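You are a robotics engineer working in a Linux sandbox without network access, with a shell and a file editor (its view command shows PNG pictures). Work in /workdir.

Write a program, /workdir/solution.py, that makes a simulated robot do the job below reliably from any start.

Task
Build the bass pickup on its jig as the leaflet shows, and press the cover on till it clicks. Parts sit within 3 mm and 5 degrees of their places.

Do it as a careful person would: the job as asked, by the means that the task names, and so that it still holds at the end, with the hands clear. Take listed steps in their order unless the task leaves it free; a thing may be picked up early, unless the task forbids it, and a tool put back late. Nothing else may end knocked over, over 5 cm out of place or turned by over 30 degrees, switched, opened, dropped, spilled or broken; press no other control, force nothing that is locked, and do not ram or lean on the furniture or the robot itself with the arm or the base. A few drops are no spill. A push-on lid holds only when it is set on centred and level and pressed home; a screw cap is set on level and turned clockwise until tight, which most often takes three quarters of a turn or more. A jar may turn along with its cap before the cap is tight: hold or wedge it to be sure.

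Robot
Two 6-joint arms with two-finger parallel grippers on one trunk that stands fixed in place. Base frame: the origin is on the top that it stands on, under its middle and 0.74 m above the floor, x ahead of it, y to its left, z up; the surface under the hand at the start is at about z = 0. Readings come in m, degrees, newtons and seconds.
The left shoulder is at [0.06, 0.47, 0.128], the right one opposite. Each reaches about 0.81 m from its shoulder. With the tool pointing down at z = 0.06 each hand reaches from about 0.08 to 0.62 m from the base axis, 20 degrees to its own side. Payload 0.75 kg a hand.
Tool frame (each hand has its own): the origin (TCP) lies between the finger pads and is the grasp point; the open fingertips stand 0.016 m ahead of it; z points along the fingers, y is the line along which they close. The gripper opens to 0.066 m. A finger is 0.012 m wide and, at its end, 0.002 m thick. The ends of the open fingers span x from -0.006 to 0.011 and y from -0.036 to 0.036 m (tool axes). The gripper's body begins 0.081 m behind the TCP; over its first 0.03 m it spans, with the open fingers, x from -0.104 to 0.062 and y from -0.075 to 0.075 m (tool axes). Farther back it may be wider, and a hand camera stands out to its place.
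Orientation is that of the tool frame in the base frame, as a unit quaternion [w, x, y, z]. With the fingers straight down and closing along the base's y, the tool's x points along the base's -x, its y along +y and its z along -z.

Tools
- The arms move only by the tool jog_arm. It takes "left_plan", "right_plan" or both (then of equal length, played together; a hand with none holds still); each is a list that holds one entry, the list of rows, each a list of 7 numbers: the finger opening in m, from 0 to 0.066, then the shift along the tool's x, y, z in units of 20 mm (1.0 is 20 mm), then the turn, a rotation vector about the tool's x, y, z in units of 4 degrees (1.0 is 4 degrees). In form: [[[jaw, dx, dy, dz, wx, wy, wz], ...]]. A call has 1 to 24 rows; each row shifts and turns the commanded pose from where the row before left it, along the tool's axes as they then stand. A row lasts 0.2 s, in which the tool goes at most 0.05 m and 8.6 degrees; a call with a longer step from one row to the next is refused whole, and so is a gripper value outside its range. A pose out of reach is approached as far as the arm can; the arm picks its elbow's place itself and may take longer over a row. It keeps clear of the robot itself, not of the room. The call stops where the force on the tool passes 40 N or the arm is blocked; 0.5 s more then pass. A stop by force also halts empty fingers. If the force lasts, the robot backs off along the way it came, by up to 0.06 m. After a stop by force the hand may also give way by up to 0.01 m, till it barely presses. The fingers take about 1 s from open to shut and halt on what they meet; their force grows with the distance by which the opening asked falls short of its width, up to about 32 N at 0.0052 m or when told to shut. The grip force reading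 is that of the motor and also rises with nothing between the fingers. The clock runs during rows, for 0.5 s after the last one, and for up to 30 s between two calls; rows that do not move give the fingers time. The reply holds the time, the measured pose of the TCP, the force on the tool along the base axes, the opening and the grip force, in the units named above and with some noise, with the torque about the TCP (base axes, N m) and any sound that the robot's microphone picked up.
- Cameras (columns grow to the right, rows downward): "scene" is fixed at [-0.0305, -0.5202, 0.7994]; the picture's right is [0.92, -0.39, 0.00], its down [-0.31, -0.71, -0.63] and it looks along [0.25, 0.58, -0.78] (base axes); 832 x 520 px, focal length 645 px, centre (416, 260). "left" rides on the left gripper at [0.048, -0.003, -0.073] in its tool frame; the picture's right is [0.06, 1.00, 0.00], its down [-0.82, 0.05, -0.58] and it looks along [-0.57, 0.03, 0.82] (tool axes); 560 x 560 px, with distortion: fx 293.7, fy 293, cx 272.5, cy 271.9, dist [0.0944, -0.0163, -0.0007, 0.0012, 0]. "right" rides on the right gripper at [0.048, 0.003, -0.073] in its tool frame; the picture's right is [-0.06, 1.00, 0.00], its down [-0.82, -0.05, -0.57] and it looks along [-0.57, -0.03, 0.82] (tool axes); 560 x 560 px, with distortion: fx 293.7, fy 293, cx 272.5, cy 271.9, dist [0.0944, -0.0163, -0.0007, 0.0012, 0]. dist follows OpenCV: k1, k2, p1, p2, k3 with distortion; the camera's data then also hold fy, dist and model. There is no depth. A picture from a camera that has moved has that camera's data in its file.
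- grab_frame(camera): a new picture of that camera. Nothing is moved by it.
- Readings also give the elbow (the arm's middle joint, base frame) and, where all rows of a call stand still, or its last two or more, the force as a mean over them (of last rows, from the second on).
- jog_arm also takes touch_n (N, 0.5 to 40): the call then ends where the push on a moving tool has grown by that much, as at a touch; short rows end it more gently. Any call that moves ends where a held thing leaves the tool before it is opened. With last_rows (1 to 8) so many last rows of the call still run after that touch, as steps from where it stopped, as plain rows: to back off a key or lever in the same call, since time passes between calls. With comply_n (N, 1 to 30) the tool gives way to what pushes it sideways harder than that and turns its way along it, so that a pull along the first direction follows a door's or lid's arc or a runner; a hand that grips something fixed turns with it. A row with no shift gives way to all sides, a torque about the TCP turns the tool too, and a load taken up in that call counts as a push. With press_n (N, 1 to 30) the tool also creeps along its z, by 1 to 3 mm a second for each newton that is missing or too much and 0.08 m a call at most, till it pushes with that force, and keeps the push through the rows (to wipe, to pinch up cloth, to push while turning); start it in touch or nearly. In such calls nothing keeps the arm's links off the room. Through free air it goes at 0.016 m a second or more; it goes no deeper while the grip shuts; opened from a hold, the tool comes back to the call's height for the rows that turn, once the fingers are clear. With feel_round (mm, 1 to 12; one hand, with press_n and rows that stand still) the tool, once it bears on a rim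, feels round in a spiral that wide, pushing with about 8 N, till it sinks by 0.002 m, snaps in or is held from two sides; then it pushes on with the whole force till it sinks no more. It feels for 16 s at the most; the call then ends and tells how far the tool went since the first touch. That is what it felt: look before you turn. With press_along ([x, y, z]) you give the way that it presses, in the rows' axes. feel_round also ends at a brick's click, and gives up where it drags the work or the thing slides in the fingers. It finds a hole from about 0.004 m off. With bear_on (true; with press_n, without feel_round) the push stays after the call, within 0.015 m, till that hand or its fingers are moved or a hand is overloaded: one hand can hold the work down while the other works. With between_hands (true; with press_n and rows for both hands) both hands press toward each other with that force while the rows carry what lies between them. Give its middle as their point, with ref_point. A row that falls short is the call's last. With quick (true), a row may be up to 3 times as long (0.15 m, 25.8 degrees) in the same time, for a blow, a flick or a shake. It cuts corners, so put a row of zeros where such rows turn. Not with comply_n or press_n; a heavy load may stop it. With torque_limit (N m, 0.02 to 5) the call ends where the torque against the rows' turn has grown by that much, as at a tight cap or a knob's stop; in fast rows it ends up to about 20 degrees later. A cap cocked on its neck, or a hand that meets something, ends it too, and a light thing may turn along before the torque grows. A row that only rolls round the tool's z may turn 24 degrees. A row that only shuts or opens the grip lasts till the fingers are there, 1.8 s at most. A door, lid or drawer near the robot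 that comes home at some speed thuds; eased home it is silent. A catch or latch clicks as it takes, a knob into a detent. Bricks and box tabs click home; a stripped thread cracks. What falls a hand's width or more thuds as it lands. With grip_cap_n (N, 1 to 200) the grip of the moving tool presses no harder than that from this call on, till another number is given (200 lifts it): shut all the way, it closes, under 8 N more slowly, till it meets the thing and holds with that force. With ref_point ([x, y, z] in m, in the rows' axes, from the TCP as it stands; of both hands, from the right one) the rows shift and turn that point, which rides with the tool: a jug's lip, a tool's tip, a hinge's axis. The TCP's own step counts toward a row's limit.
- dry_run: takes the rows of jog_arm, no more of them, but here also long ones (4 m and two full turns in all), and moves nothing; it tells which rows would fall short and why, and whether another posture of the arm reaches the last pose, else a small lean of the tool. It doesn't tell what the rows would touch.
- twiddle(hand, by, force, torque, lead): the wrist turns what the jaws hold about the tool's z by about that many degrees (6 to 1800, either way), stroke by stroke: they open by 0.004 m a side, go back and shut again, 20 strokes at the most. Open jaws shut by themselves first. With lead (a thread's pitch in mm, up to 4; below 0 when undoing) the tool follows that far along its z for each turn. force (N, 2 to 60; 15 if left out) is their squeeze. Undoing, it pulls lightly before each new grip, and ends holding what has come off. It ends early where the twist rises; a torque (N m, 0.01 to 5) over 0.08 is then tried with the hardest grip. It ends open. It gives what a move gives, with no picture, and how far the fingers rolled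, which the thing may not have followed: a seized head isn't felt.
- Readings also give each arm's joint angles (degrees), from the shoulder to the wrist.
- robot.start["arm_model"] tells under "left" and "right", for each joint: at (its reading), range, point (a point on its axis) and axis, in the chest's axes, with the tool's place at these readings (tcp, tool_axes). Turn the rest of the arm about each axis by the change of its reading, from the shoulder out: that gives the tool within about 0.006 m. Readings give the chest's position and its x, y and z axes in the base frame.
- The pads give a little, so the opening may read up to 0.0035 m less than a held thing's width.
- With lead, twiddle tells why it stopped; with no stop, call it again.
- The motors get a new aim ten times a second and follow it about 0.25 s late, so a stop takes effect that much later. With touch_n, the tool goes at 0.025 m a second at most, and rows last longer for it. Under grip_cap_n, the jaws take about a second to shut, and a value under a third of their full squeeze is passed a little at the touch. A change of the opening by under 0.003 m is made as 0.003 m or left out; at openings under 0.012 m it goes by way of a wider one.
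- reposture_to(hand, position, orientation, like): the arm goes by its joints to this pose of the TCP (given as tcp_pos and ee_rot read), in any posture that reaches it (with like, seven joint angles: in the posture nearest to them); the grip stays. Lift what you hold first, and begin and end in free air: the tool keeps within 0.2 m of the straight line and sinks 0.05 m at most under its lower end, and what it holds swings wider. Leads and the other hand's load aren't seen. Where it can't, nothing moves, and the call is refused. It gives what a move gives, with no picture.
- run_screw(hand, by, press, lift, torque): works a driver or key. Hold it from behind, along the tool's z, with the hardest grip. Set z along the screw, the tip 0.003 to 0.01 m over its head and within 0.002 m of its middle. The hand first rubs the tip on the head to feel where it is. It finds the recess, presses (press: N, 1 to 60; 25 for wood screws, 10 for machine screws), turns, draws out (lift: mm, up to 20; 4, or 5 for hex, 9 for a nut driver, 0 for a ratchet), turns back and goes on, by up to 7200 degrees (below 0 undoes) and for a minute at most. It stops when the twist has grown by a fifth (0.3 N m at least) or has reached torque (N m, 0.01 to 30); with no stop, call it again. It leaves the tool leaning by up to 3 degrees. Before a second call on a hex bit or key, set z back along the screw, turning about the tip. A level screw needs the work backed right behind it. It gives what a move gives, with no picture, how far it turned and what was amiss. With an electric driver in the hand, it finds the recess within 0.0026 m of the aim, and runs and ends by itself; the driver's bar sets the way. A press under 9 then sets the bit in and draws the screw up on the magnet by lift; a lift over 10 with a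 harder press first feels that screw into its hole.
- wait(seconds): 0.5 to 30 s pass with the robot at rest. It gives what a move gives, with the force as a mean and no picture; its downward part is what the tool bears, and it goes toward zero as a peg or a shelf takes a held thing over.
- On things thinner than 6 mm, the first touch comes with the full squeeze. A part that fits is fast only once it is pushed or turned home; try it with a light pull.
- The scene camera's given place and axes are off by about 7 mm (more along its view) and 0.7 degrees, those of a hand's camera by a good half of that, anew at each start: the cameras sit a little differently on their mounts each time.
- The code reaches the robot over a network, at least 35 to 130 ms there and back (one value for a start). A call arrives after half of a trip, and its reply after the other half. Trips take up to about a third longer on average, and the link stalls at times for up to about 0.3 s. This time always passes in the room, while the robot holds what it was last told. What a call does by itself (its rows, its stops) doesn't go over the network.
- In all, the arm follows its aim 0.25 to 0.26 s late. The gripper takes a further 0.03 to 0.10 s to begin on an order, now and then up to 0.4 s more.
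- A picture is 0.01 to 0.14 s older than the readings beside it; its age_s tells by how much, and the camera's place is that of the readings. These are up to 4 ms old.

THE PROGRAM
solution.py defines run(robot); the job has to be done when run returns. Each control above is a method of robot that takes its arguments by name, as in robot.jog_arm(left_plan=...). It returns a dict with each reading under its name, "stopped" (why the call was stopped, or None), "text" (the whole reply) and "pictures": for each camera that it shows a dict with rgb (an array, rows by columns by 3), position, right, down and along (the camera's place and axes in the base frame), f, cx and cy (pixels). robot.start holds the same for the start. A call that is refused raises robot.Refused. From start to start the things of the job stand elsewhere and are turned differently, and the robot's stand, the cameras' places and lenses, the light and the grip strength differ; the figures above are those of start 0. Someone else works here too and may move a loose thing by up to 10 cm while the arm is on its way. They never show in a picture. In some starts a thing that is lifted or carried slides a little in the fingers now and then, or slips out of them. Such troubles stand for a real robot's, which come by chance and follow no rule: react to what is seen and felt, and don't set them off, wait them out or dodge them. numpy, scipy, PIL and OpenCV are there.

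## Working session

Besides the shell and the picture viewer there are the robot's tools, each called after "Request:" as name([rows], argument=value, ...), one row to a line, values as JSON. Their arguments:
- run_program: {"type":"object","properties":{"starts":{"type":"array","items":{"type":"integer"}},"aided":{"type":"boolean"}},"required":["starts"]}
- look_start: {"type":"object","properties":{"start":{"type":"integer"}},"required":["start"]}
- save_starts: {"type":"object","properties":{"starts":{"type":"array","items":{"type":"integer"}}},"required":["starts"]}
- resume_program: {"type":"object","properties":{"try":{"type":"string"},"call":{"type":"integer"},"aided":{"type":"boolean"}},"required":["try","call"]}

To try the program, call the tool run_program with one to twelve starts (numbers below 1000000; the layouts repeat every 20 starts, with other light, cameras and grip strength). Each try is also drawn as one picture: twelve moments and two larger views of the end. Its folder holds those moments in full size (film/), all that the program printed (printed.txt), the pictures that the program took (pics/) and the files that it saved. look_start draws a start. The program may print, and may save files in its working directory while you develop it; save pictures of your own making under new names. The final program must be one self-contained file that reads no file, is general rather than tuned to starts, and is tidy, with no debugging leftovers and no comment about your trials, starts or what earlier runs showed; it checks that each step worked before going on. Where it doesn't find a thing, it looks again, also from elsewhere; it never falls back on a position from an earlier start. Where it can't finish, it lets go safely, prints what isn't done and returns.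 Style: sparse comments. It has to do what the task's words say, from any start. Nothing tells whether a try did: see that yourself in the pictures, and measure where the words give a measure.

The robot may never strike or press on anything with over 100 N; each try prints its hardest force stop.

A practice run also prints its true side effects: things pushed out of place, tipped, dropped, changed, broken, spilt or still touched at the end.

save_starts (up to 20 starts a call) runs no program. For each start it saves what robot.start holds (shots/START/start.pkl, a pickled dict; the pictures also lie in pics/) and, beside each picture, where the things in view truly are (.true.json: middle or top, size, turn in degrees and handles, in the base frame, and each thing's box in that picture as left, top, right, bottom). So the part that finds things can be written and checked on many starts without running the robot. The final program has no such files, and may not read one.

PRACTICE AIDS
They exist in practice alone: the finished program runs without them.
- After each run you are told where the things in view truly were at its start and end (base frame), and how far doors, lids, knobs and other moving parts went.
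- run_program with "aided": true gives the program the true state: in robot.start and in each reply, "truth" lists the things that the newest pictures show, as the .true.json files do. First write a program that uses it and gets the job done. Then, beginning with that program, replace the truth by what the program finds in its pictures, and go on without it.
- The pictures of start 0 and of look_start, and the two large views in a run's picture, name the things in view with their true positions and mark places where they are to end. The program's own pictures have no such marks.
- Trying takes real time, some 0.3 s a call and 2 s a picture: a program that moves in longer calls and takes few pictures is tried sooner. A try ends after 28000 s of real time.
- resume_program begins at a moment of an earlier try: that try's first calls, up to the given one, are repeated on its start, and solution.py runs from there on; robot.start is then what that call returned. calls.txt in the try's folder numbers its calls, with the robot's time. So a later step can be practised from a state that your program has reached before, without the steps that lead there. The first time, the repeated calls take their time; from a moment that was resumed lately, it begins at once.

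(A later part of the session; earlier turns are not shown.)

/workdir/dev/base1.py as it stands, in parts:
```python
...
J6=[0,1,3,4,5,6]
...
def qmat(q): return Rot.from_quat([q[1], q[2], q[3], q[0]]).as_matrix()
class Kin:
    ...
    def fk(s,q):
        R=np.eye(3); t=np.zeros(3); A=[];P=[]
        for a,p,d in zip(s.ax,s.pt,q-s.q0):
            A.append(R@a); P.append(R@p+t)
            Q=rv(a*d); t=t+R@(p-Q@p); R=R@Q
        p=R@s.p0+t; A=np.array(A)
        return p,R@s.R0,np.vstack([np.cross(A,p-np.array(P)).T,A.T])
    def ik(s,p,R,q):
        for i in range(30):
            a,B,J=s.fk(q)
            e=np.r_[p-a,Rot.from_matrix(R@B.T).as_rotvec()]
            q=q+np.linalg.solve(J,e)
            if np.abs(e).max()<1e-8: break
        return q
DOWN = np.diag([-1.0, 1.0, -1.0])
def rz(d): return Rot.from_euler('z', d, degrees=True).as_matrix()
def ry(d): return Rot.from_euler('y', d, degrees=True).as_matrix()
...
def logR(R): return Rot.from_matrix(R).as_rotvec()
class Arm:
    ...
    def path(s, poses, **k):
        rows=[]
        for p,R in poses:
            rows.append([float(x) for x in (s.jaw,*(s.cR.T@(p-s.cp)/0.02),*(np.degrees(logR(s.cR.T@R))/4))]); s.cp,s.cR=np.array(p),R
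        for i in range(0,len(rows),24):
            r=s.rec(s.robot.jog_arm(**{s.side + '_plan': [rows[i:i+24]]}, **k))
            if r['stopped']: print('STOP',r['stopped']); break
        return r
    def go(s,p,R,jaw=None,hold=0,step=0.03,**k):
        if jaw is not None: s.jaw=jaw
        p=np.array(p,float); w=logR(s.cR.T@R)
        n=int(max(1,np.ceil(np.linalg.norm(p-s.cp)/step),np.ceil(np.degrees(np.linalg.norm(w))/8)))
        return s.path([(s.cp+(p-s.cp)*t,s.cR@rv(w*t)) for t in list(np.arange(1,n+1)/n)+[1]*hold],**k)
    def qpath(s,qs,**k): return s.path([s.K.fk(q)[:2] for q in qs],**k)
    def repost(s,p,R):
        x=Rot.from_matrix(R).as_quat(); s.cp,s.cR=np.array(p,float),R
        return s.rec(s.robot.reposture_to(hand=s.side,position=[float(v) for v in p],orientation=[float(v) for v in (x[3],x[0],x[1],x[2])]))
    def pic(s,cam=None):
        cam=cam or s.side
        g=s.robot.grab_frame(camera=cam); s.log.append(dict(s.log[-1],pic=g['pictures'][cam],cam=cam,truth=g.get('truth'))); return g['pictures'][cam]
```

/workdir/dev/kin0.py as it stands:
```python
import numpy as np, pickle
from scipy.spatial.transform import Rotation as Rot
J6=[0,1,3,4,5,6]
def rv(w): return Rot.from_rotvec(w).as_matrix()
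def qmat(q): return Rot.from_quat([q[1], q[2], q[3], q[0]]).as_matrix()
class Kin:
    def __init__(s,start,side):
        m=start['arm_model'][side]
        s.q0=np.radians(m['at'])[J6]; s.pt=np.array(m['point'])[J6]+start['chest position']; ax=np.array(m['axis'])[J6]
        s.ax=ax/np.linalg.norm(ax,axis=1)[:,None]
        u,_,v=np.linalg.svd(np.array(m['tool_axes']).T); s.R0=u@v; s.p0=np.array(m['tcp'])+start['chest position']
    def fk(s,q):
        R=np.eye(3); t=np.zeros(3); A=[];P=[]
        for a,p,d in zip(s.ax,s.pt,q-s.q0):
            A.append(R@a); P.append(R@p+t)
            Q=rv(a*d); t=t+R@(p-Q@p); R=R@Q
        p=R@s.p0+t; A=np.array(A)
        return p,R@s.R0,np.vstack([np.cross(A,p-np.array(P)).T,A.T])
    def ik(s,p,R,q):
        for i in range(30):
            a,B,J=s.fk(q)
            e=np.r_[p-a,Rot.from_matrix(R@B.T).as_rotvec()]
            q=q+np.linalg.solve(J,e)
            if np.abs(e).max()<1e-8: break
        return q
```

View /workdir/dev/a.png

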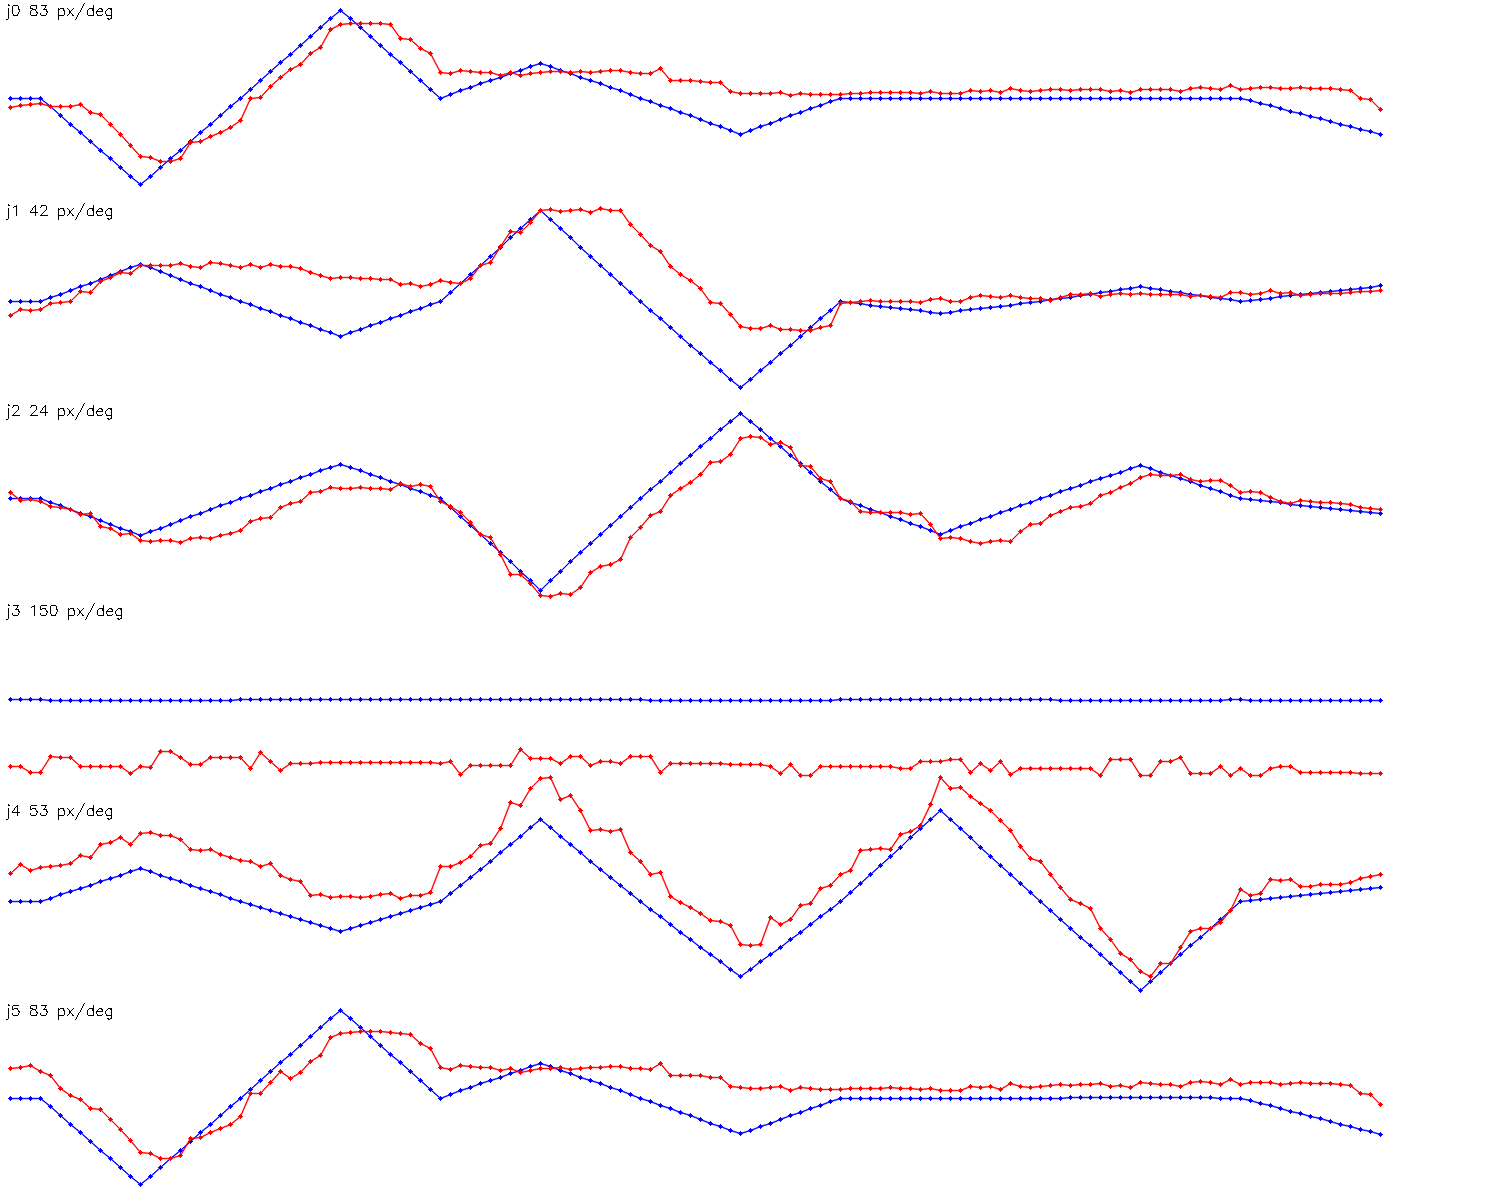

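```bash
cd /workdir && cat >> dev/base1.py <<'EOF'
def run(robot):
    L, R = Arm(robot, 'left'), Arm(robot, 'right')
    try: main(robot,L,R)
    finally: pickle.dump(dict(left=L.log,right=R.log,start=robot.start),open('log.pkl','wb'))
EOF
cat dev/base1.py > solution.py; cat >> solution.py <<'EOF'
def main(robot,L,R):
    L.go([0.25,0.3,0.2], DOWN)
    P=np.array([0.25,0.0,0.10])
    R.go(P+[0,0,.02], rz(90)@DOWN)
    R.repost(P, rz(90)@DOWN)
    q=R.K.ik(R.cp,R.cR,R.q)
    D=np.radians([0.4,1.0,1.0,0.5,0.4,0.4])
    for j in range(5):
        R.tag='j%d'%j
        for k in list(range(1,21))+list(range(19,-21,-1))+list(range(-19,1,4)):
            R.qpath([q+np.eye(6)[j]*D[j]*k/10])
    rng=np.random.default_rng(0)
    D=D*[1,1,-1,-1,1,1]
    for mode in range(3):
      for t in range(8):
        R.tag='d%d'%mode
        qt=R.K.ik(P+rng.uniform(-.003,.003,3),rz(90)@DOWN,q)
        if mode==0: a=[(-1)**i*2.0*(1-i/24) for i in range(23)]+[0]
        if mode==1: a=[(-1)**(i//2)*1.6*(1-(i//2)/13) for i in range(22)]+[0,0]
        if mode==2: a=[(-1)**i*3.0*(1-i/30) for i in range(23)]+[0]
        R.qpath([qt+D*x for x in a])
EOF
cat > dev/an1.py <<'EOF'
import sys; sys.path.insert(0,'dev')
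from kin0 import *
import cv2
np.set_printoptions(suppress=True,linewidth=150)
st=pickle.load(open('shots/0/start.pkl','rb')); K=Kin(st,'right')
log=pickle.load(open(sys.argv[1]+'/log.pkl','rb'))['right']
Q=[];C=[];T=[];F=[];E=[]
for e in log:
    r=e['r']; q=np.radians(r['right_joint angles'])[J6]
    p,R,J=K.fk(q)
    A=np.vstack([J[:3]/0.00004,np.eye(6)/np.radians(.03),J[3:]/np.radians(.04)])
    b=np.r_[(r['right_tcp_pos']-p)/0.00004,np.zeros(6),Rot.from_matrix(qmat(r['right_ee_rot'])@R.T).as_rotvec()/np.radians(.04)]
    Q.append(q+np.linalg.lstsq(A,b,rcond=None)[0]); C.append(K.ik(e['cp'],e['cR'],q)); T.append(e['tag']); F.append(J.T@np.r_[r['right_force'],r['right_wrist_torque']]); E.append((r['right_tcp_pos']-e['cp'])*1000)
Q=np.degrees(Q);C=np.degrees(C);T=np.array(T);F=np.array(F);E=np.array(E)
img=np.full((1000,1500,3),255,np.uint8)
for j in range(5):
    s=T=='j%d'%j
    if not s.any(): continue
    m=C[s,j].mean(); sc=90/np.abs(C[s,j]-m).max()
    for A,c in((C[s,j]-m,(255,0,0)),(Q[s,j]-m,(0,0,255)),(F[s,j]/np.abs(F[s,j]).max()*60/sc,(0,160,0))):
        pts=np.c_[np.arange(len(A))*22+10,100+200*j-A*sc].astype(np.int32)
        cv2.polylines(img,[pts],False,c,1,cv2.LINE_AA)
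        for p in pts: cv2.circle(img,tuple(map(int,p)),2,c,-1)
    cv2.putText(img,'j%d %.0f px/deg, max tau %.2f'%(j,sc,np.abs(F[s,j]).max()),(5,200*j+15),0,.5,(0,0,0))
    print(j,'range of all joints',np.ptp(Q[s],axis=0).round(2))
cv2.imwrite('dev/a.png',img)
for m in range(9):
    s=T=='d%d'%m
    if s.any(): print(m,(C-Q)[s].mean(0).round(2),(C-Q)[s].std(0).round(2),E[s].mean(0).round(2),E[s].std(0).round(2))
EOF
```

```text
(no output)
```

Request:
run_program(starts=[0])

```text
start 0: the program ran to its end; ended at 383 s after 352 calls; force stops 0; side effects: none; picture: runs/005_start0/film.png
truly, at the start (base frame, m): pickup baseplate middle [0.206, 0.21, 0.027], turned -90.0 degrees; bar magnet middle [0.281, 0.21, 0.023], turned -90.0 degrees; pickup coil middle [0.376, -0.058, 0.019], turned 179.0 degrees; pickup coil middle [0.378, 0.072, 0.019], turned 77.0 degrees; pole piece middle [0.122, -0.152, 0.01], turned -111.0 degrees; pole piece middle [0.163, -0.157, 0.023], turned 128.0 degrees; pole piece middle [0.268, 0.121, 0.023], turned -24.0 degrees; pole piece middle [0.151, -0.263, 0.01], turned 145.0 degrees; pole piece middle [0.141, 0.128, 0.01], turned -85.0 degrees; pole piece middle [0.137, -0.205, 0.01], turned -171.0 degrees; pole piece middle [0.277, -0.137, 0.023], turned 17.0 degrees; pole piece middle [0.144, -0.237, 0.01], turned 33.0 degrees; pickup cover middle [0.345, -0.233, 0.023], turned -2.0 degrees; pickup jig middle [0.251, 0.005, 0.026], turned -90.0 degrees; pickup work board middle [0.276, 0.005, 0.011], turned -90.0 degrees; bass pickup leaflet middle [0.537, 0.02, 0.133], turned -89.0 degrees
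truly, at the end (base frame, m): pickup baseplate middle [0.206, 0.21, 0.027], turned -90.0 degrees; bar magnet middle [0.281, 0.21, 0.023], turned -90.0 degrees; pickup coil middle [0.376, -0.058, 0.019], turned 179.0 degrees; pickup coil middle [0.378, 0.072, 0.019], turned 77.0 degrees; pole piece middle [0.122, -0.152, 0.01], turned -111.0 degrees; pole piece middle [0.268, 0.121, 0.023], turned -24.0 degrees; pole piece middle [0.141, 0.128, 0.01], turned -85.0 degrees; pole piece middle [0.137, -0.205, 0.01], turned -171.0 degrees; pole piece middle [0.144, -0.237, 0.01], turned 33.0 degrees; pickup cover middle [0.345, -0.233, 0.023], turned -2.0 degrees; pickup jig middle [0.251, 0.005, 0.026], turned -90.0 degrees; pickup work board middle [0.276, 0.005, 0.011], turned -90.0 degrees; flannel middle [0.365, 0.433, 0.02], its own corners [[0.36, 0.536, 0.001], [0.299, 0.426, 0.002], [0.37, 0.309, 0.014], [0.435, 0.53, 0.001]], 30% lying open; bass pickup leaflet middle [0.537, 0.02, 0.133], turned -89.0 degrees
```

```bash
cd /workdir; python3 dev/an1.py runs/005_start0
```

```text
0 range of all joints [1.02 0.51 0.56 0.06 0.73 0.15]
1 range of all joints [0.24 2.73 0.33 0.1  0.78 0.22]
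2 range of all joints [0.09 0.6  3.53 0.1  0.89 0.08]
3 range of all joints [0.08 0.09 0.5  1.91 0.43 0.14]
4 range of all joints [0.12 0.18 0.44 0.33 1.87 0.23]
0 [ 0.16 -1.07 -0.72  0.16  0.04  0.11] [0.03 0.12 0.17 0.04 0.18 0.12] [  0.45  -4.18 -13.14] [0.55 0.61 1.04]
1 [ 0.24 -1.15 -0.59 -0.01 -0.13  0.17] [0.07 0.1  0.13 0.02 0.17 0.1 ] [  0.55  -4.27 -13.17] [0.55 0.57 0.83]
2 [ 0.28 -1.13 -0.48  0.17 -0.24  0.21] [0.1  0.07 0.19 0.07 0.16 0.08] [  1.48  -4.52 -12.39] [1.01 0.76 1.09]
```

View /workdir/dev/a.png

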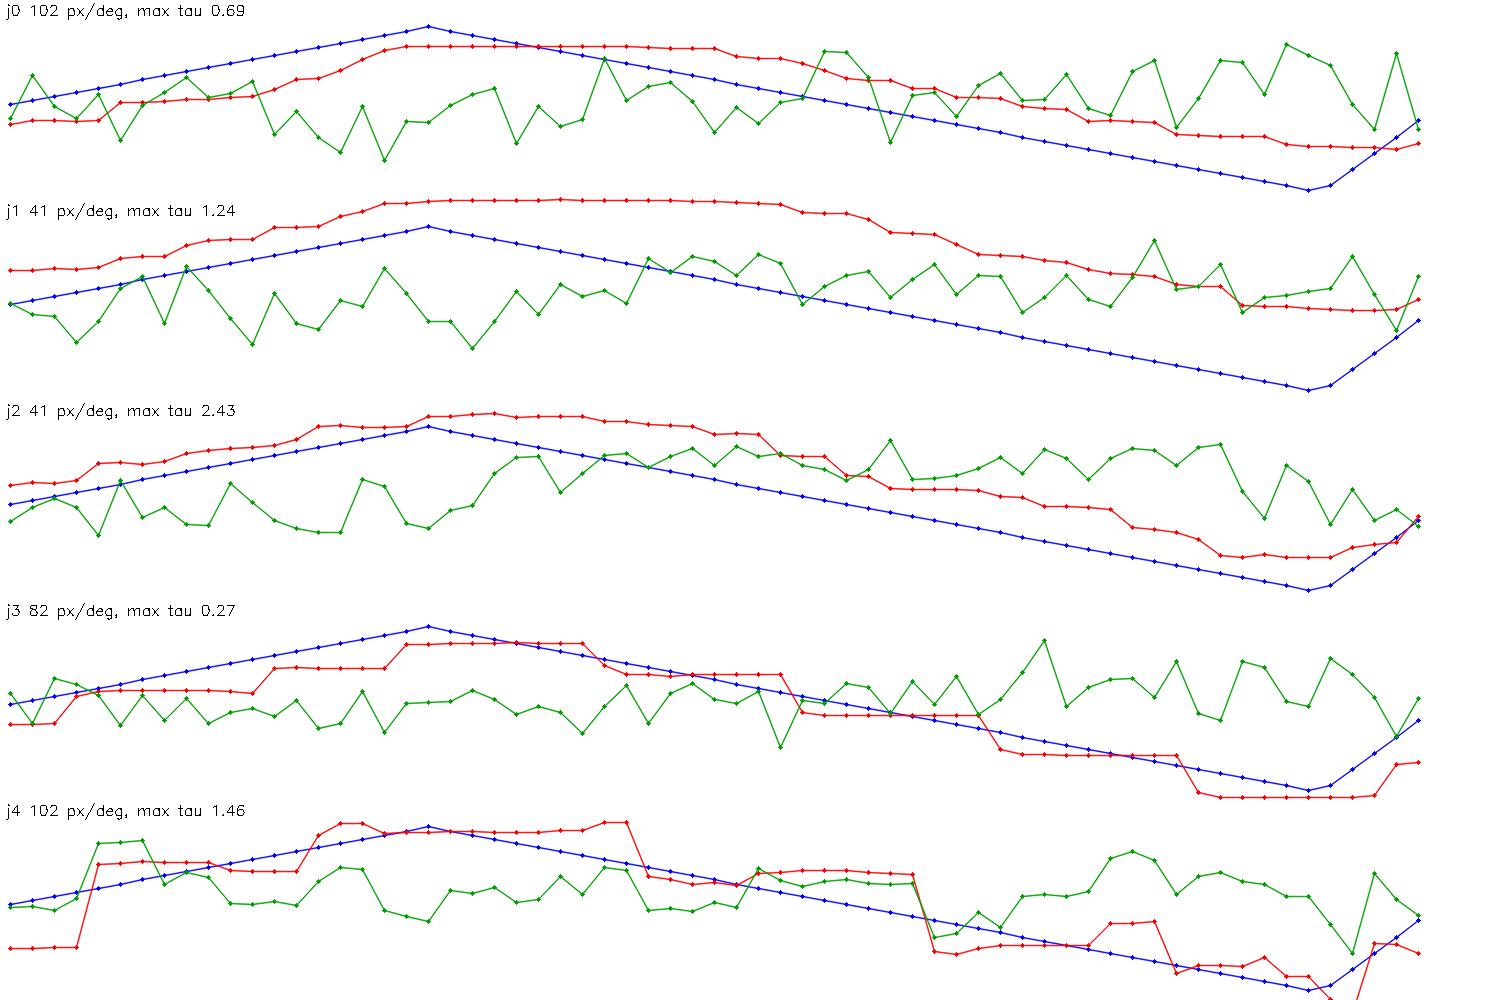

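```bash
cd /workdir; cat >> dev/an1.py <<'EOF'
img=np.full((1200,1780,3),255,np.uint8)
for j in range(6):
    d=(Q-C)[:,j]; m=np.median(d); sc=80
    pts=np.c_[np.arange(len(d))*5+10,100+200*j-(d-m)*sc].astype(np.int32)
    cv2.line(img,(0,100+200*j),(1780,100+200*j),(200,200,200))
    cv2.polylines(img,[pts],False,(0,0,255),1,cv2.LINE_AA)
    d=Q[:,j]; m=np.median(d); sc=80
    pts=np.c_[np.arange(len(d))*5+10,100+200*j-(d-m)*sc].astype(np.int32)
    cv2.polylines(img,[pts],False,(0,0,0),1,cv2.LINE_AA)
for k in range(1,len(T)):
    if T[k]!=T[k-1]: cv2.line(img,(k*5+8,0),(k*5+8,1200),(255,200,0))
cv2.imwrite('dev/a.png',img)
for e in log[:4]: print(e['cp'],e['r']['right_tcp_pos'],e['r']['right_force'])
EOF
python3 dev/an1.py runs/005_start0 | tail -4
```

```text
[0.25 0.   0.12] [0.2513, -0.004, 0.1213] [-3.5, -7.7, -1.4]
[0.25 0.   0.1 ] [0.251, -0.0013, 0.096] [-0.2, 1.3, 2.0]
[0.24967183 0.0001326  0.1       ] [0.2511, -0.0015, 0.0954] [0.9, 1.2, 1.6]
[0.24934357 0.00026497 0.1       ] [0.2509, -0.0017, 0.094] [-1.1, -1.1, 0.8]
```

View /workdir/dev/a.png

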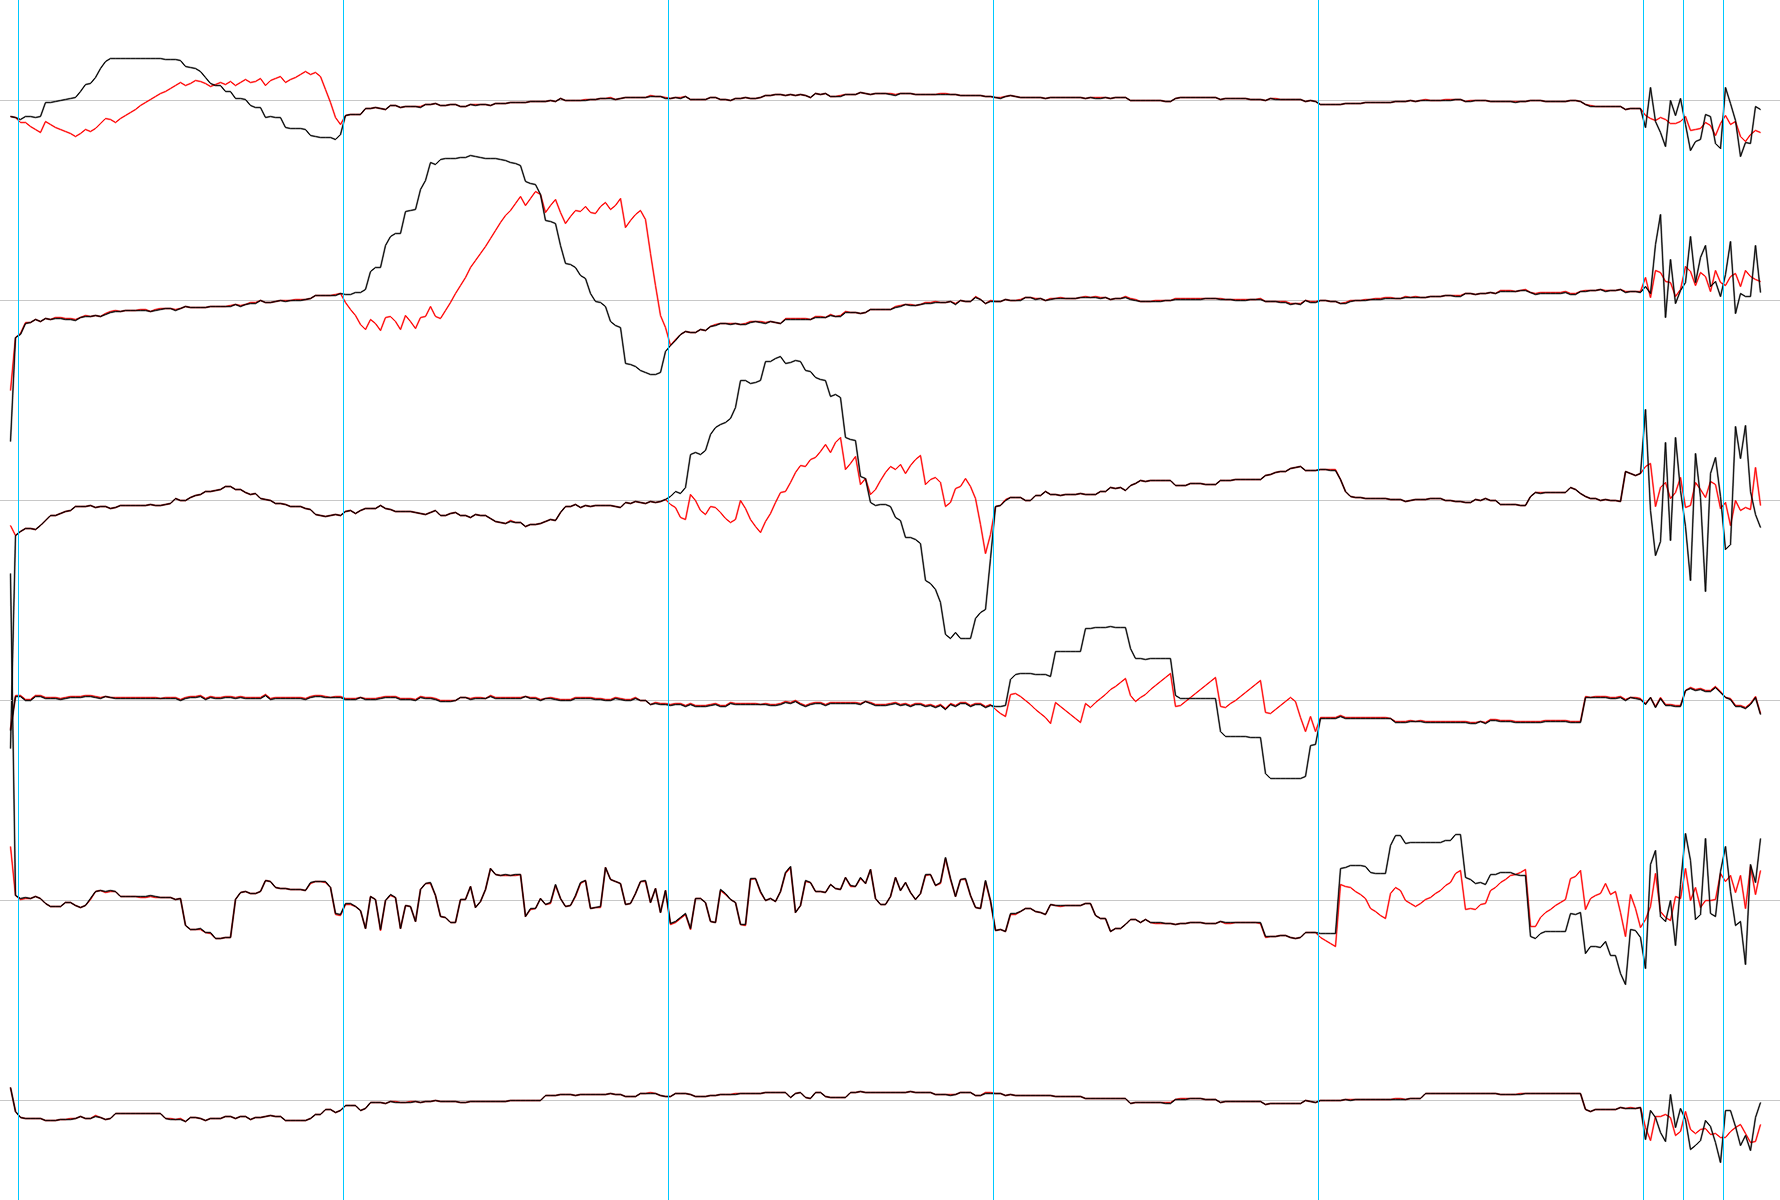

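```bash
cd /workdir && cat dev/base1.py > solution.py; cat >> solution.py <<'EOF'
def main(robot,L,R):
    def view(A,c,yaw,back=0.0,h=0.03,tilt=0,tag='',jaw=None,lift=0.0):
        M=rz(yaw)@ry(tilt)@DOWN
        p=np.array(c)+rz(yaw)@np.array([back,0,0])+[0,0,h]
        A.tag=tag
        if lift: A.go([*A.cp[:2],lift],A.cR); A.go([*p[:2],lift],M,jaw=jaw)
        A.go(p,M,jaw=jaw,hold=2); A.pic()
    R.go([0.25,-0.3,0.2],DOWN)
    L.go([0.10,0.22,0.15],rz(-90)@DOWN)
    for A,pos,yaw in((L,[0.02,0.22,0.06],-90),(R,[0.02,-0.22,0.06],90)):
        A.go([pos[0],pos[1],0.15],rz(yaw)@DOWN); A.go(pos,rz(yaw)@DOWN)
        for j in (0.066,0.052,0.04,0.03,0.02,0.01,0.0):
            A.tag='finger'; A.go(pos,A.cR,jaw=j,hold=5); A.pic()
        A.go([pos[0],pos[1],0.15],A.cR,jaw=0.066)
    R.go([0.25,-0.3,0.15],DOWN)
    bp=[0.206,0.21,0.034]
    for yaw,back,h,tilt in((-90,0,0.03,0),(-90,0.02,0.03,0),(-90,0.05,0.025,0),(-45,0.02,0.03,0),(0,0.01,0.025,0),(0,0.03,0.025,0),(0,-0.02,0.03,-25),(45,0.02,0.03,0),(-90,-0.04,0.03,-25)):
        view(L,bp,yaw,back,h,tilt,'plate',lift=0.10)
    for yaw,back,h,tilt in((0,0.02,0.025,0),(-45,0.02,0.025,0),(-90,0.02,0.025,0),(-90,0.0,0.025,0),(0,-0.02,0.03,-20)):
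        view(L,[0.281,0.21,0.026],yaw,back,h,tilt,'magnet',lift=0.10)
    for yaw,back,h,tilt in((0,0.01,0.025,0),(-45,0.015,0.025,0),(-100,0.02,0.025,0),(-100,0.0,0.025,0),(0,-0.03,0.03,-25)):
        view(L,[0.378,0.072,0.025],yaw,back,h,tilt,'coil',lift=0.10)
    for yaw,back,h,tilt in((-90,0.0,0.025,0),(-90,0.03,0.025,0),(-90,0.03,0.07,0),(-90,0.0,0.12,0),(0,0.02,0.04,0)):
        view(L,[0.251,0.005,0.038],yaw,back,h,tilt,'jig',lift=0.10)
    view(L,[0.268,0.121,0.033],-90,0.0,0.02,0,'pole',lift=0.1)
    view(L,[0.268,0.121,0.033],-90,0.03,0.02,0,'pole')
    L.go([0.25,0.3,0.2],DOWN)
    for yaw,back,h,tilt in((0,0.02,0.025,0),(0,0.0,0.025,0),(45,0.02,0.03,0),(90,0.02,0.03,0),(0,-0.04,0.03,-25)):
        view(R,[0.345,-0.233,0.032],yaw,back,h,tilt,'cover',lift=0.10)
    for yaw,back,h,tilt in((90,0.0,0.025,0),(90,0.03,0.025,0),(90,0.03,0.07,0),(90,0.0,0.12,0),(45,0.02,0.04,0),(0,0.02,0.04,0),(0,-0.03,0.04,-25)):
        view(R,[0.251,0.005,0.038],yaw,back,h,tilt,'jig',lift=0.10)
    for yaw,back,h,tilt in((90,0.02,0.04,0),(0,0.02,0.05,0),(45,0.04,0.14,0)):
        view(R,[0.215,-0.19,0.033],yaw,back,h,tilt,'rack',lift=0.10)
EOF
```

```text
(no output)
```

Request:
run_program(starts=[0])

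```text
start 0: the program ran to its end; ended at 214 s after 200 calls; force stops 0; side effects: none; picture: runs/006_start0/film.png
truly, at the start (base frame, m): pickup baseplate middle [0.206, 0.21, 0.027], turned -90.0 degrees; bar magnet middle [0.281, 0.21, 0.023], turned -90.0 degrees; pickup coil middle [0.376, -0.058, 0.019], turned 179.0 degrees; pickup coil middle [0.378, 0.072, 0.019], turned 77.0 degrees; pole piece middle [0.122, -0.152, 0.01], turned -111.0 degrees; pole piece middle [0.163, -0.157, 0.023], turned 128.0 degrees; pole piece middle [0.268, 0.121, 0.023], turned -24.0 degrees; pole piece middle [0.151, -0.263, 0.01], turned 145.0 degrees; pole piece middle [0.141, 0.128, 0.01], turned -85.0 degrees; pole piece middle [0.137, -0.205, 0.01], turned -171.0 degrees; pole piece middle [0.277, -0.137, 0.023], turned 17.0 degrees; pole piece middle [0.144, -0.237, 0.01], turned 33.0 degrees; pickup cover middle [0.345, -0.233, 0.023], turned -2.0 degrees; pickup jig middle [0.251, 0.005, 0.026], turned -90.0 degrees; pickup work board middle [0.276, 0.005, 0.011], turned -90.0 degrees; bass pickup leaflet middle [0.537, 0.02, 0.133], turned -89.0 degrees
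truly, at the end (base frame, m): pickup baseplate middle [0.206, 0.21, 0.027], turned -90.0 degrees; bar magnet middle [0.281, 0.21, 0.023], turned -90.0 degrees; pickup coil middle [0.376, -0.058, 0.019], turned 179.0 degrees; pickup coil middle [0.378, 0.072, 0.019], turned 77.0 degrees; pole piece middle [0.122, -0.152, 0.01], turned -111.0 degrees; pole piece middle [0.163, -0.157, 0.023], turned 128.0 degrees; pole piece middle [0.268, 0.121, 0.023], turned -24.0 degrees; pole piece middle [0.151, -0.263, 0.01], turned 145.0 degrees; pole piece middle [0.141, 0.128, 0.01], turned -85.0 degrees; pole piece middle [0.137, -0.205, 0.01], turned -171.0 degrees; pole piece middle [0.277, -0.137, 0.023], turned 17.0 degrees; pole piece middle [0.144, -0.237, 0.01], turned 33.0 degrees; pickup cover middle [0.345, -0.233, 0.023], turned -2.0 degrees; flannel middle [0.365, 0.433, 0.02], its own corners [[0.36, 0.536, 0.001], [0.299, 0.426, 0.002], [0.37, 0.309, 0.014], [0.435, 0.53, 0.001]], 30% lying open; sanding block middle [0.626, -0.445, 0.015], turned -15.0 degrees; pickup jig middle [0.251, 0.005, 0.026], turned -90.0 degrees
```

```bash
cd /workdir; cat > dev/sheet.py <<'EOF'
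import pickle,sys,numpy as np,cv2
def sheet(ims,out,cols,scale=1.0,labels=None):
    ims=[cv2.resize(i,None,fx=scale,fy=scale,interpolation=cv2.INTER_AREA if scale<1 else cv2.INTER_CUBIC) for i in ims]
    h=max(i.shape[0] for i in ims);w=max(i.shape[1] for i in ims)
    W=np.zeros((h*((len(ims)+cols-1)//cols),w*cols,3),np.uint8)
    for k,i in enumerate(ims):
        i=i.copy(); cv2.putText(i,str(labels[k] if labels else k),(3,14),0,.5,(255,0,255),1,cv2.LINE_AA)
        W[(k//cols)*h:(k//cols)*h+i.shape[0],(k%cols)*w:(k%cols)*w+i.shape[1]]=i
    cv2.imwrite(out,W[...,::-1])
EOF
python3 - <<'EOF'
import sys; sys.path.insert(0,'dev')
from sheet import *
d=pickle.load(open('runs/006_start0/log.pkl','rb'))
E=[e for s in('left','right') for e in d[s] if 'pic' in e]
sheet([e['pic']['rgb'] for e in E],'dev/a.png',9,0.35,['%d %s %s'%(i,e['tag'],e['cam'][0]) for i,e in enumerate(E)])
print([e['r'][e['cam']+'_grip_width'] for e in E if e['tag']=='finger'])
EOF
```

```text
[0.066, 0.052, 0.04, 0.03, 0.02, 0.01, 0.0, 0.066, 0.052, 0.04, 0.03, 0.02, 0.01, 0.0]
```

View /workdir/dev/a.png

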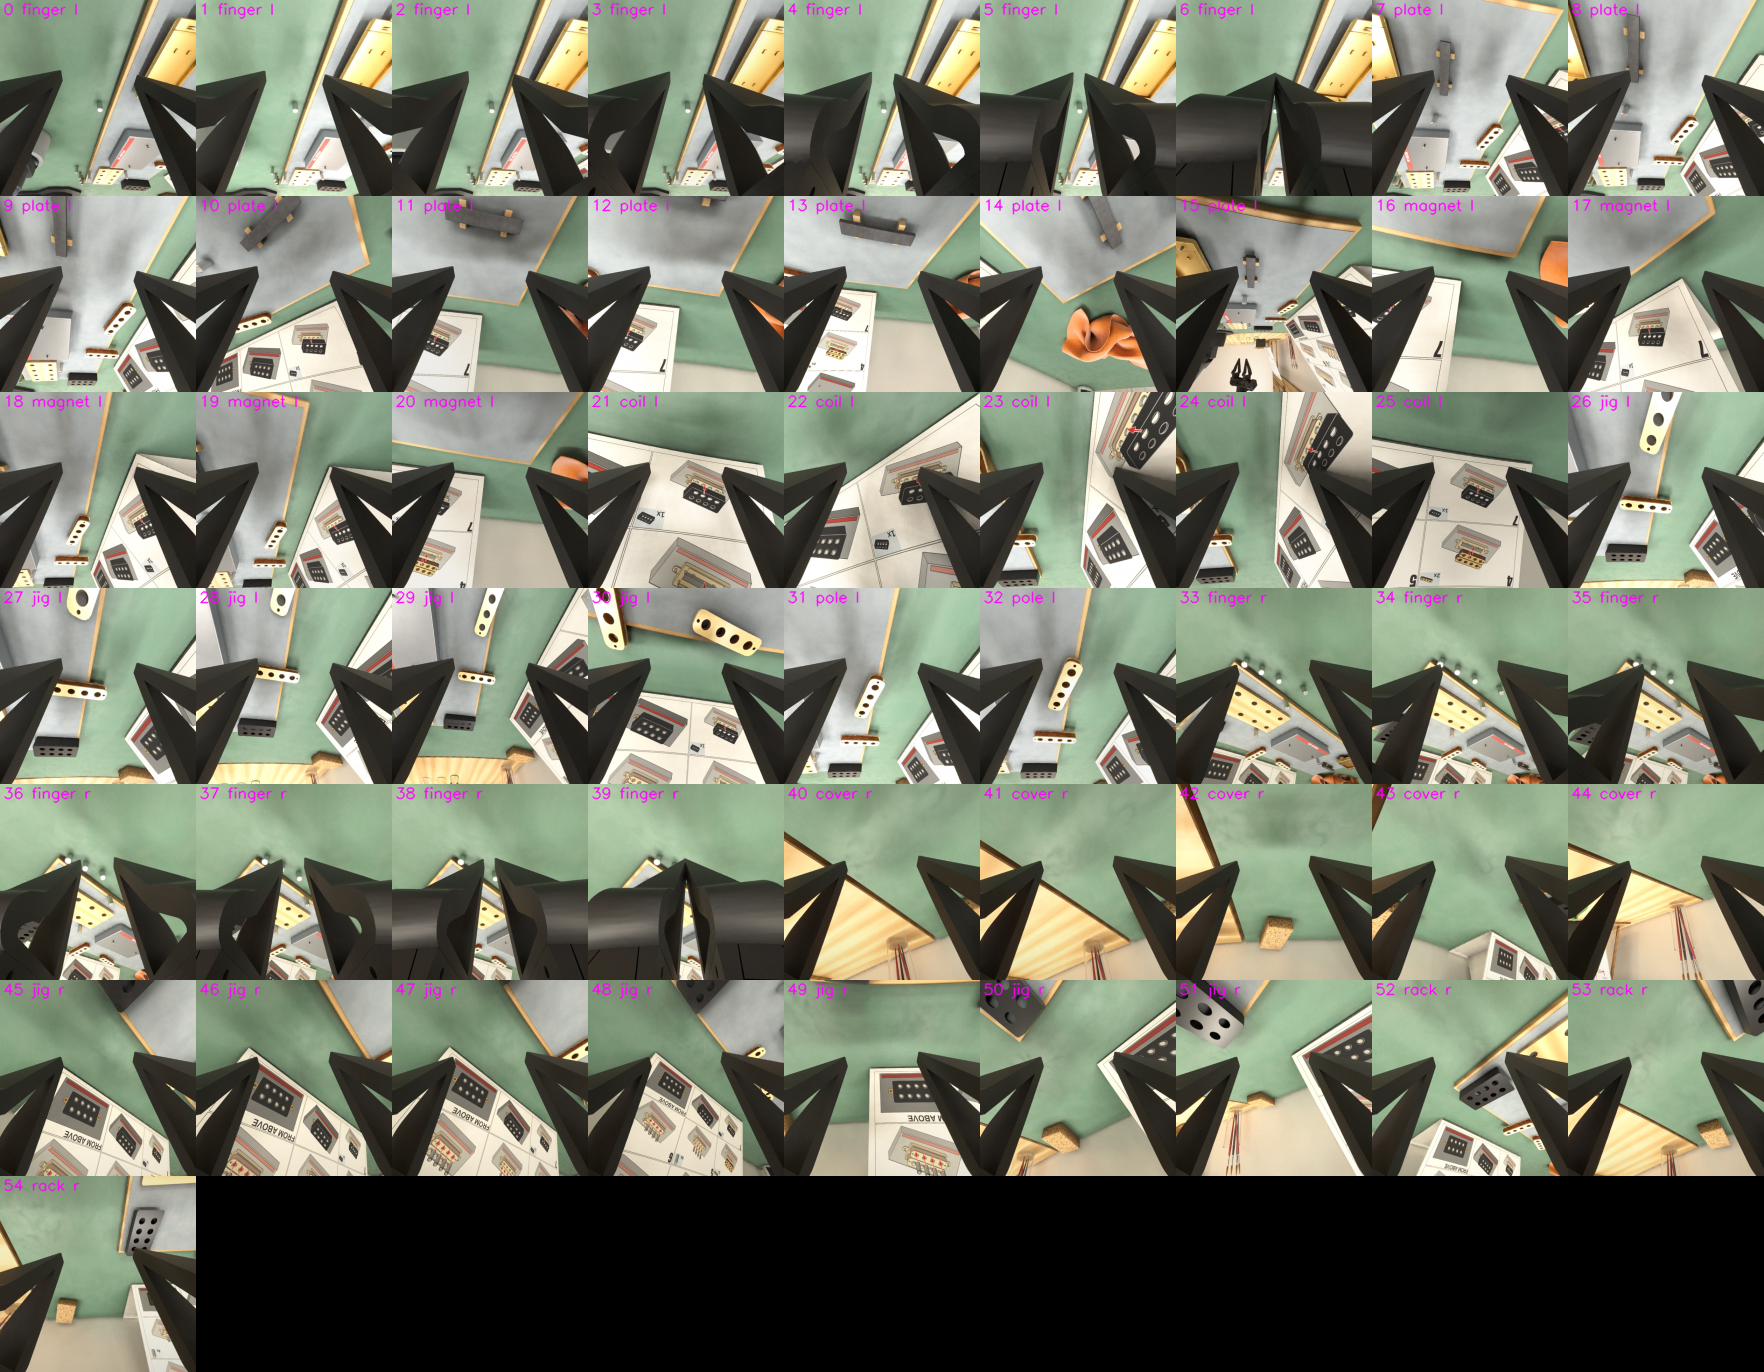

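```bash
cd /workdir && cat dev/base1.py > solution.py; cat >> solution.py <<'EOF'
def main(robot,L,R):
    import time
    L.go([0.25,0.35,0.2],DOWN)
    R.go([0.25,-0.25,0.12],DOWN)
    out=[]
    def dry(A,poses):
        rows=[];cp,cR=A.cp,A.cR
        for p,M in poses:
            p=np.array(p); rows.append([float(x) for x in (0.066,*(cR.T@(p-cp)/0.02),*(np.degrees(logR(cR.T@M))/4))]); cp,cR=p,M
        t=time.time(); r=robot.dry_run(**{A.side+'_plan':[rows]})
        return r,time.time()-t
    for x,y in((0.005,-0.195),(0.045,-0.244),(0.071,-0.108),(0.081,-0.058),(0.046,-0.291),(0.127,0.004),(0.11,-0.336),(0.154,-0.288),(0.223,-0.357)):
        for yaw in (-90,-45,0,45,90,135,179):
            r,dt=dry(R,[([0.25,-0.25,0.10],rz(yaw)@DOWN),([x,y,0.10],rz(yaw)@DOWN),([x,y,0.025],rz(yaw)@DOWN)])
            print(x,y,yaw,'%.1f'%dt,r['text'].replace('\n',' | '))
    print(r)
    print('.\n'*600)
EOF
```

```text
(no output)
```

Request:
run_program(starts=[0])

```text
start 0: the program ran to its end; ended at 7 s after 65 calls; force stops 0; side effects: none; picture: runs/007_start0/film.png
truly, at the start (base frame, m): pickup baseplate middle [0.206, 0.21, 0.027], turned -90.0 degrees; bar magnet middle [0.281, 0.21, 0.023], turned -90.0 degrees; pickup coil middle [0.376, -0.058, 0.019], turned 179.0 degrees; pickup coil middle [0.378, 0.072, 0.019], turned 77.0 degrees; pole piece middle [0.122, -0.152, 0.01], turned -111.0 degrees; pole piece middle [0.163, -0.157, 0.023], turned 128.0 degrees; pole piece middle [0.268, 0.121, 0.023], turned -24.0 degrees; pole piece middle [0.151, -0.263, 0.01], turned 145.0 degrees; pole piece middle [0.141, 0.128, 0.01], turned -85.0 degrees; pole piece middle [0.137, -0.205, 0.01], turned -171.0 degrees; pole piece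 middle [0.277, -0.137, 0.023], turned 17.0 degrees; pole piece middle [0.144, -0.237, 0.01], turned 33.0 degrees; pickup cover middle [0.345, -0.233, 0.023], turned -2.0 degrees; pickup jig middle [0.251, 0.005, 0.026], turned -90.0 degrees; pickup work board middle [0.276, 0.005, 0.011], turned -90.0 degrees; bass pickup leaflet middle [0.537, 0.02, 0.133], turned -89.0 degrees
truly, at the end (base frame, m): pickup baseplate middle [0.206, 0.21, 0.027], turned -90.0 degrees; bar magnet middle [0.281, 0.21, 0.023], turned -90.0 degrees; pickup coil middle [0.376, -0.058, 0.019], turned 179.0 degrees; pickup coil middle [0.378, 0.072, 0.019], turned 77.0 degrees; pole piece middle [0.122, -0.152, 0.01], turned -111.0 degrees; pole piece middle [0.163, -0.157, 0.023], turned 128.0 degrees; pole piece middle [0.268, 0.121, 0.023], turned -24.0 degrees; pole piece middle [0.151, -0.263, 0.01], turned 145.0 degrees; pole piece middle [0.141, 0.128, 0.01], turned -85.0 degrees; pole piece middle [0.137, -0.205, 0.01], turned -171.0 degrees; pole piece middle [0.277, -0.137, 0.023], turned 17.0 degrees; pole piece middle [0.144, -0.237, 0.01], turned 33.0 degrees; pickup cover middle [0.345, -0.233, 0.023], turned -2.0 degrees; flannel middle [0.365, 0.433, 0.02], its own corners [[0.36, 0.536, 0.001], [0.299, 0.426, 0.002], [0.37, 0.309, 0.014], [0.435, 0.53, 0.001]], 30% lying open; pickup jig middle [0.251, 0.005, 0.026], turned -90.0 degrees; pickup work board middle [0.276, 0.005, 0.011], turned -90.0 degrees
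, 0.0, 0.0] degrees about the base axes)
0.11 -0.336 90 0.3 every row is in reach
0.11 -0.336 135 0.3 right hand would fall short: row 3 (row 3: the arm would meet the robot's body; short by 0.053 m and 0.0 degrees; no clear posture reaches the last pose from here; it does with the tool turned by [-21.0, 21.0, 0.0] degrees about the base axes)
0.11 -0.336 179 0.2 right hand would fall short: row 3 (row 3: the arm would meet the robot's body; short by 0.06 m and 0.0 degrees; no clear posture reaches the last pose from here; it does with the tool turned by [-21.0, 22.0, 0.0] degrees about the base axes)
0.154 -0.288 -90 0.1 every row is in reach
0.154 -0.288 -45 0.1 every row is in reach
0.154 -0.288 0 0.1 every row is in reach
0.154 -0.288 45 0.1 every row is in reach
0.154 -0.288 90 0.1 every row is in reach
0.154 -0.288 135 0.1 every row is in reach
0.154 -0.288 179 0.1 every row is in reach
0.223 -0.357 -90 0.1 every row is in reach
0.223 -0.357 -45 0.1 every row is in reach
0.223 -0.357 0 0.1 every row is in reach
0.223 -0.357 45 0.1 every row is in reach
0.223 -0.357 90 0.1 every row is in reach
0.223 -0.357 135 0.2 every row is in reach
0.223 -0.357 179 0.1 every row is in reach
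{'stopped': None, 'text': 'every row is in reach', 'every row is in reach': '', 'pictures': {}}
.
.
.
.
.
.
.
.
.
.
.
.
.
.
.
.
.
.
.
.
.
.
.
.
.
.
.
.
.
.
.
.
.
.
.
.
.
.
.
.
.
.
.
.
.
.
.
.
.
.
.
.
.
.
.
.
.
.
.
.
.
.
.
.
.
.
.
.
.
.
.
.
.
.
.
.
.
.
.
.
.
.
.
.
.
.
.
.
.
.
.
.
.
.
.
.
.
.
.
.
.
.
.
.
.
.
.
.
.
.
.
.
.
.
.
.
.
.
.
.
.
.
.
.
.
.
.
.
.
.
.
.
.
.
.
.
.
.
.
.
.
.
.
.
.
.
.
.
.
.
.
.
.
.
.
.
.
.
.
.
.
.
.
.
.
.
.
.
.
.
.
.
.
.
.
.
.
.
.
.
.
.
.
.
.
.
.
.
.
.
.
.
.
.
.
.
.
.
.
.
.
.
.
.
.
.
.
.
.
.
.
.
.
.
.
.
.
.
.
.
.
.
.
.
.
.
.
.
.
.
.
.
.
.
.
.
.
.
.
.
.
.
.
.
.
.
.
.
.
.
.
.
.
.
.
.
.
.
.
.
.
.
.
.
.
.
.
.
.
.
.
.
.
.
.
.
.
.
.
.
.
.
.
.
.
.
.
.
.
.
.
.
.
.
.
.
.
.
.
.
.
.
.
.
.
.
.
.
.
.
.
.
.
.
.
.
.
.
.
.
.
.
.
.
.
.
.
.
.
.
.
.
.
.
.
.
.
.
.
.
.
.
.
.
.
.
.
.
.
.
.
.
.
.
.
.
.
.
.
.
.
.
.
.
.
.
.
.
.
.
.
.
.
.
.
.
.
.
.
.
.
.
.
.
.
.
.
.
.
.
.
.
.
.
.
.
.
.
.
.
.
.
.
.
.
.
.
.
.
.
.
.
.
.
.
.
.
.
.
.
.
.
.
.
.
.
.
.
.
.
.
.
.
.
.
.
.
.
.
.
.
.
.
.
.
.
.
.
.
.
.
.
.
.
.
.
.
.
.
.
.
.
.
.
.
.
.
.
.
.
.
.
.
.
.
.
.
.
.
.
.
.
.
.
.
.
.
.
.
.
.
.
.
.
.
.
.
.
.
.
.
.
.
.
.
.
.
.
.
.
.
.
.
.
.
.
.
.
.
.
.
.
.
.
.
.
.
.
.
.
.
.
.
.
.
.
.
.
.
.
.
.
.
.
.
.
.
.
.
.
.
.
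.
.
.
.
.
.
.
.
.
.
.
.
.
.
.
.
.
.
.
.
.
.
.
.
.
.
.
.
.
.
.
.
.
.
.
.
.
.
.
.
.
.
.
.
.
.
.
.
```

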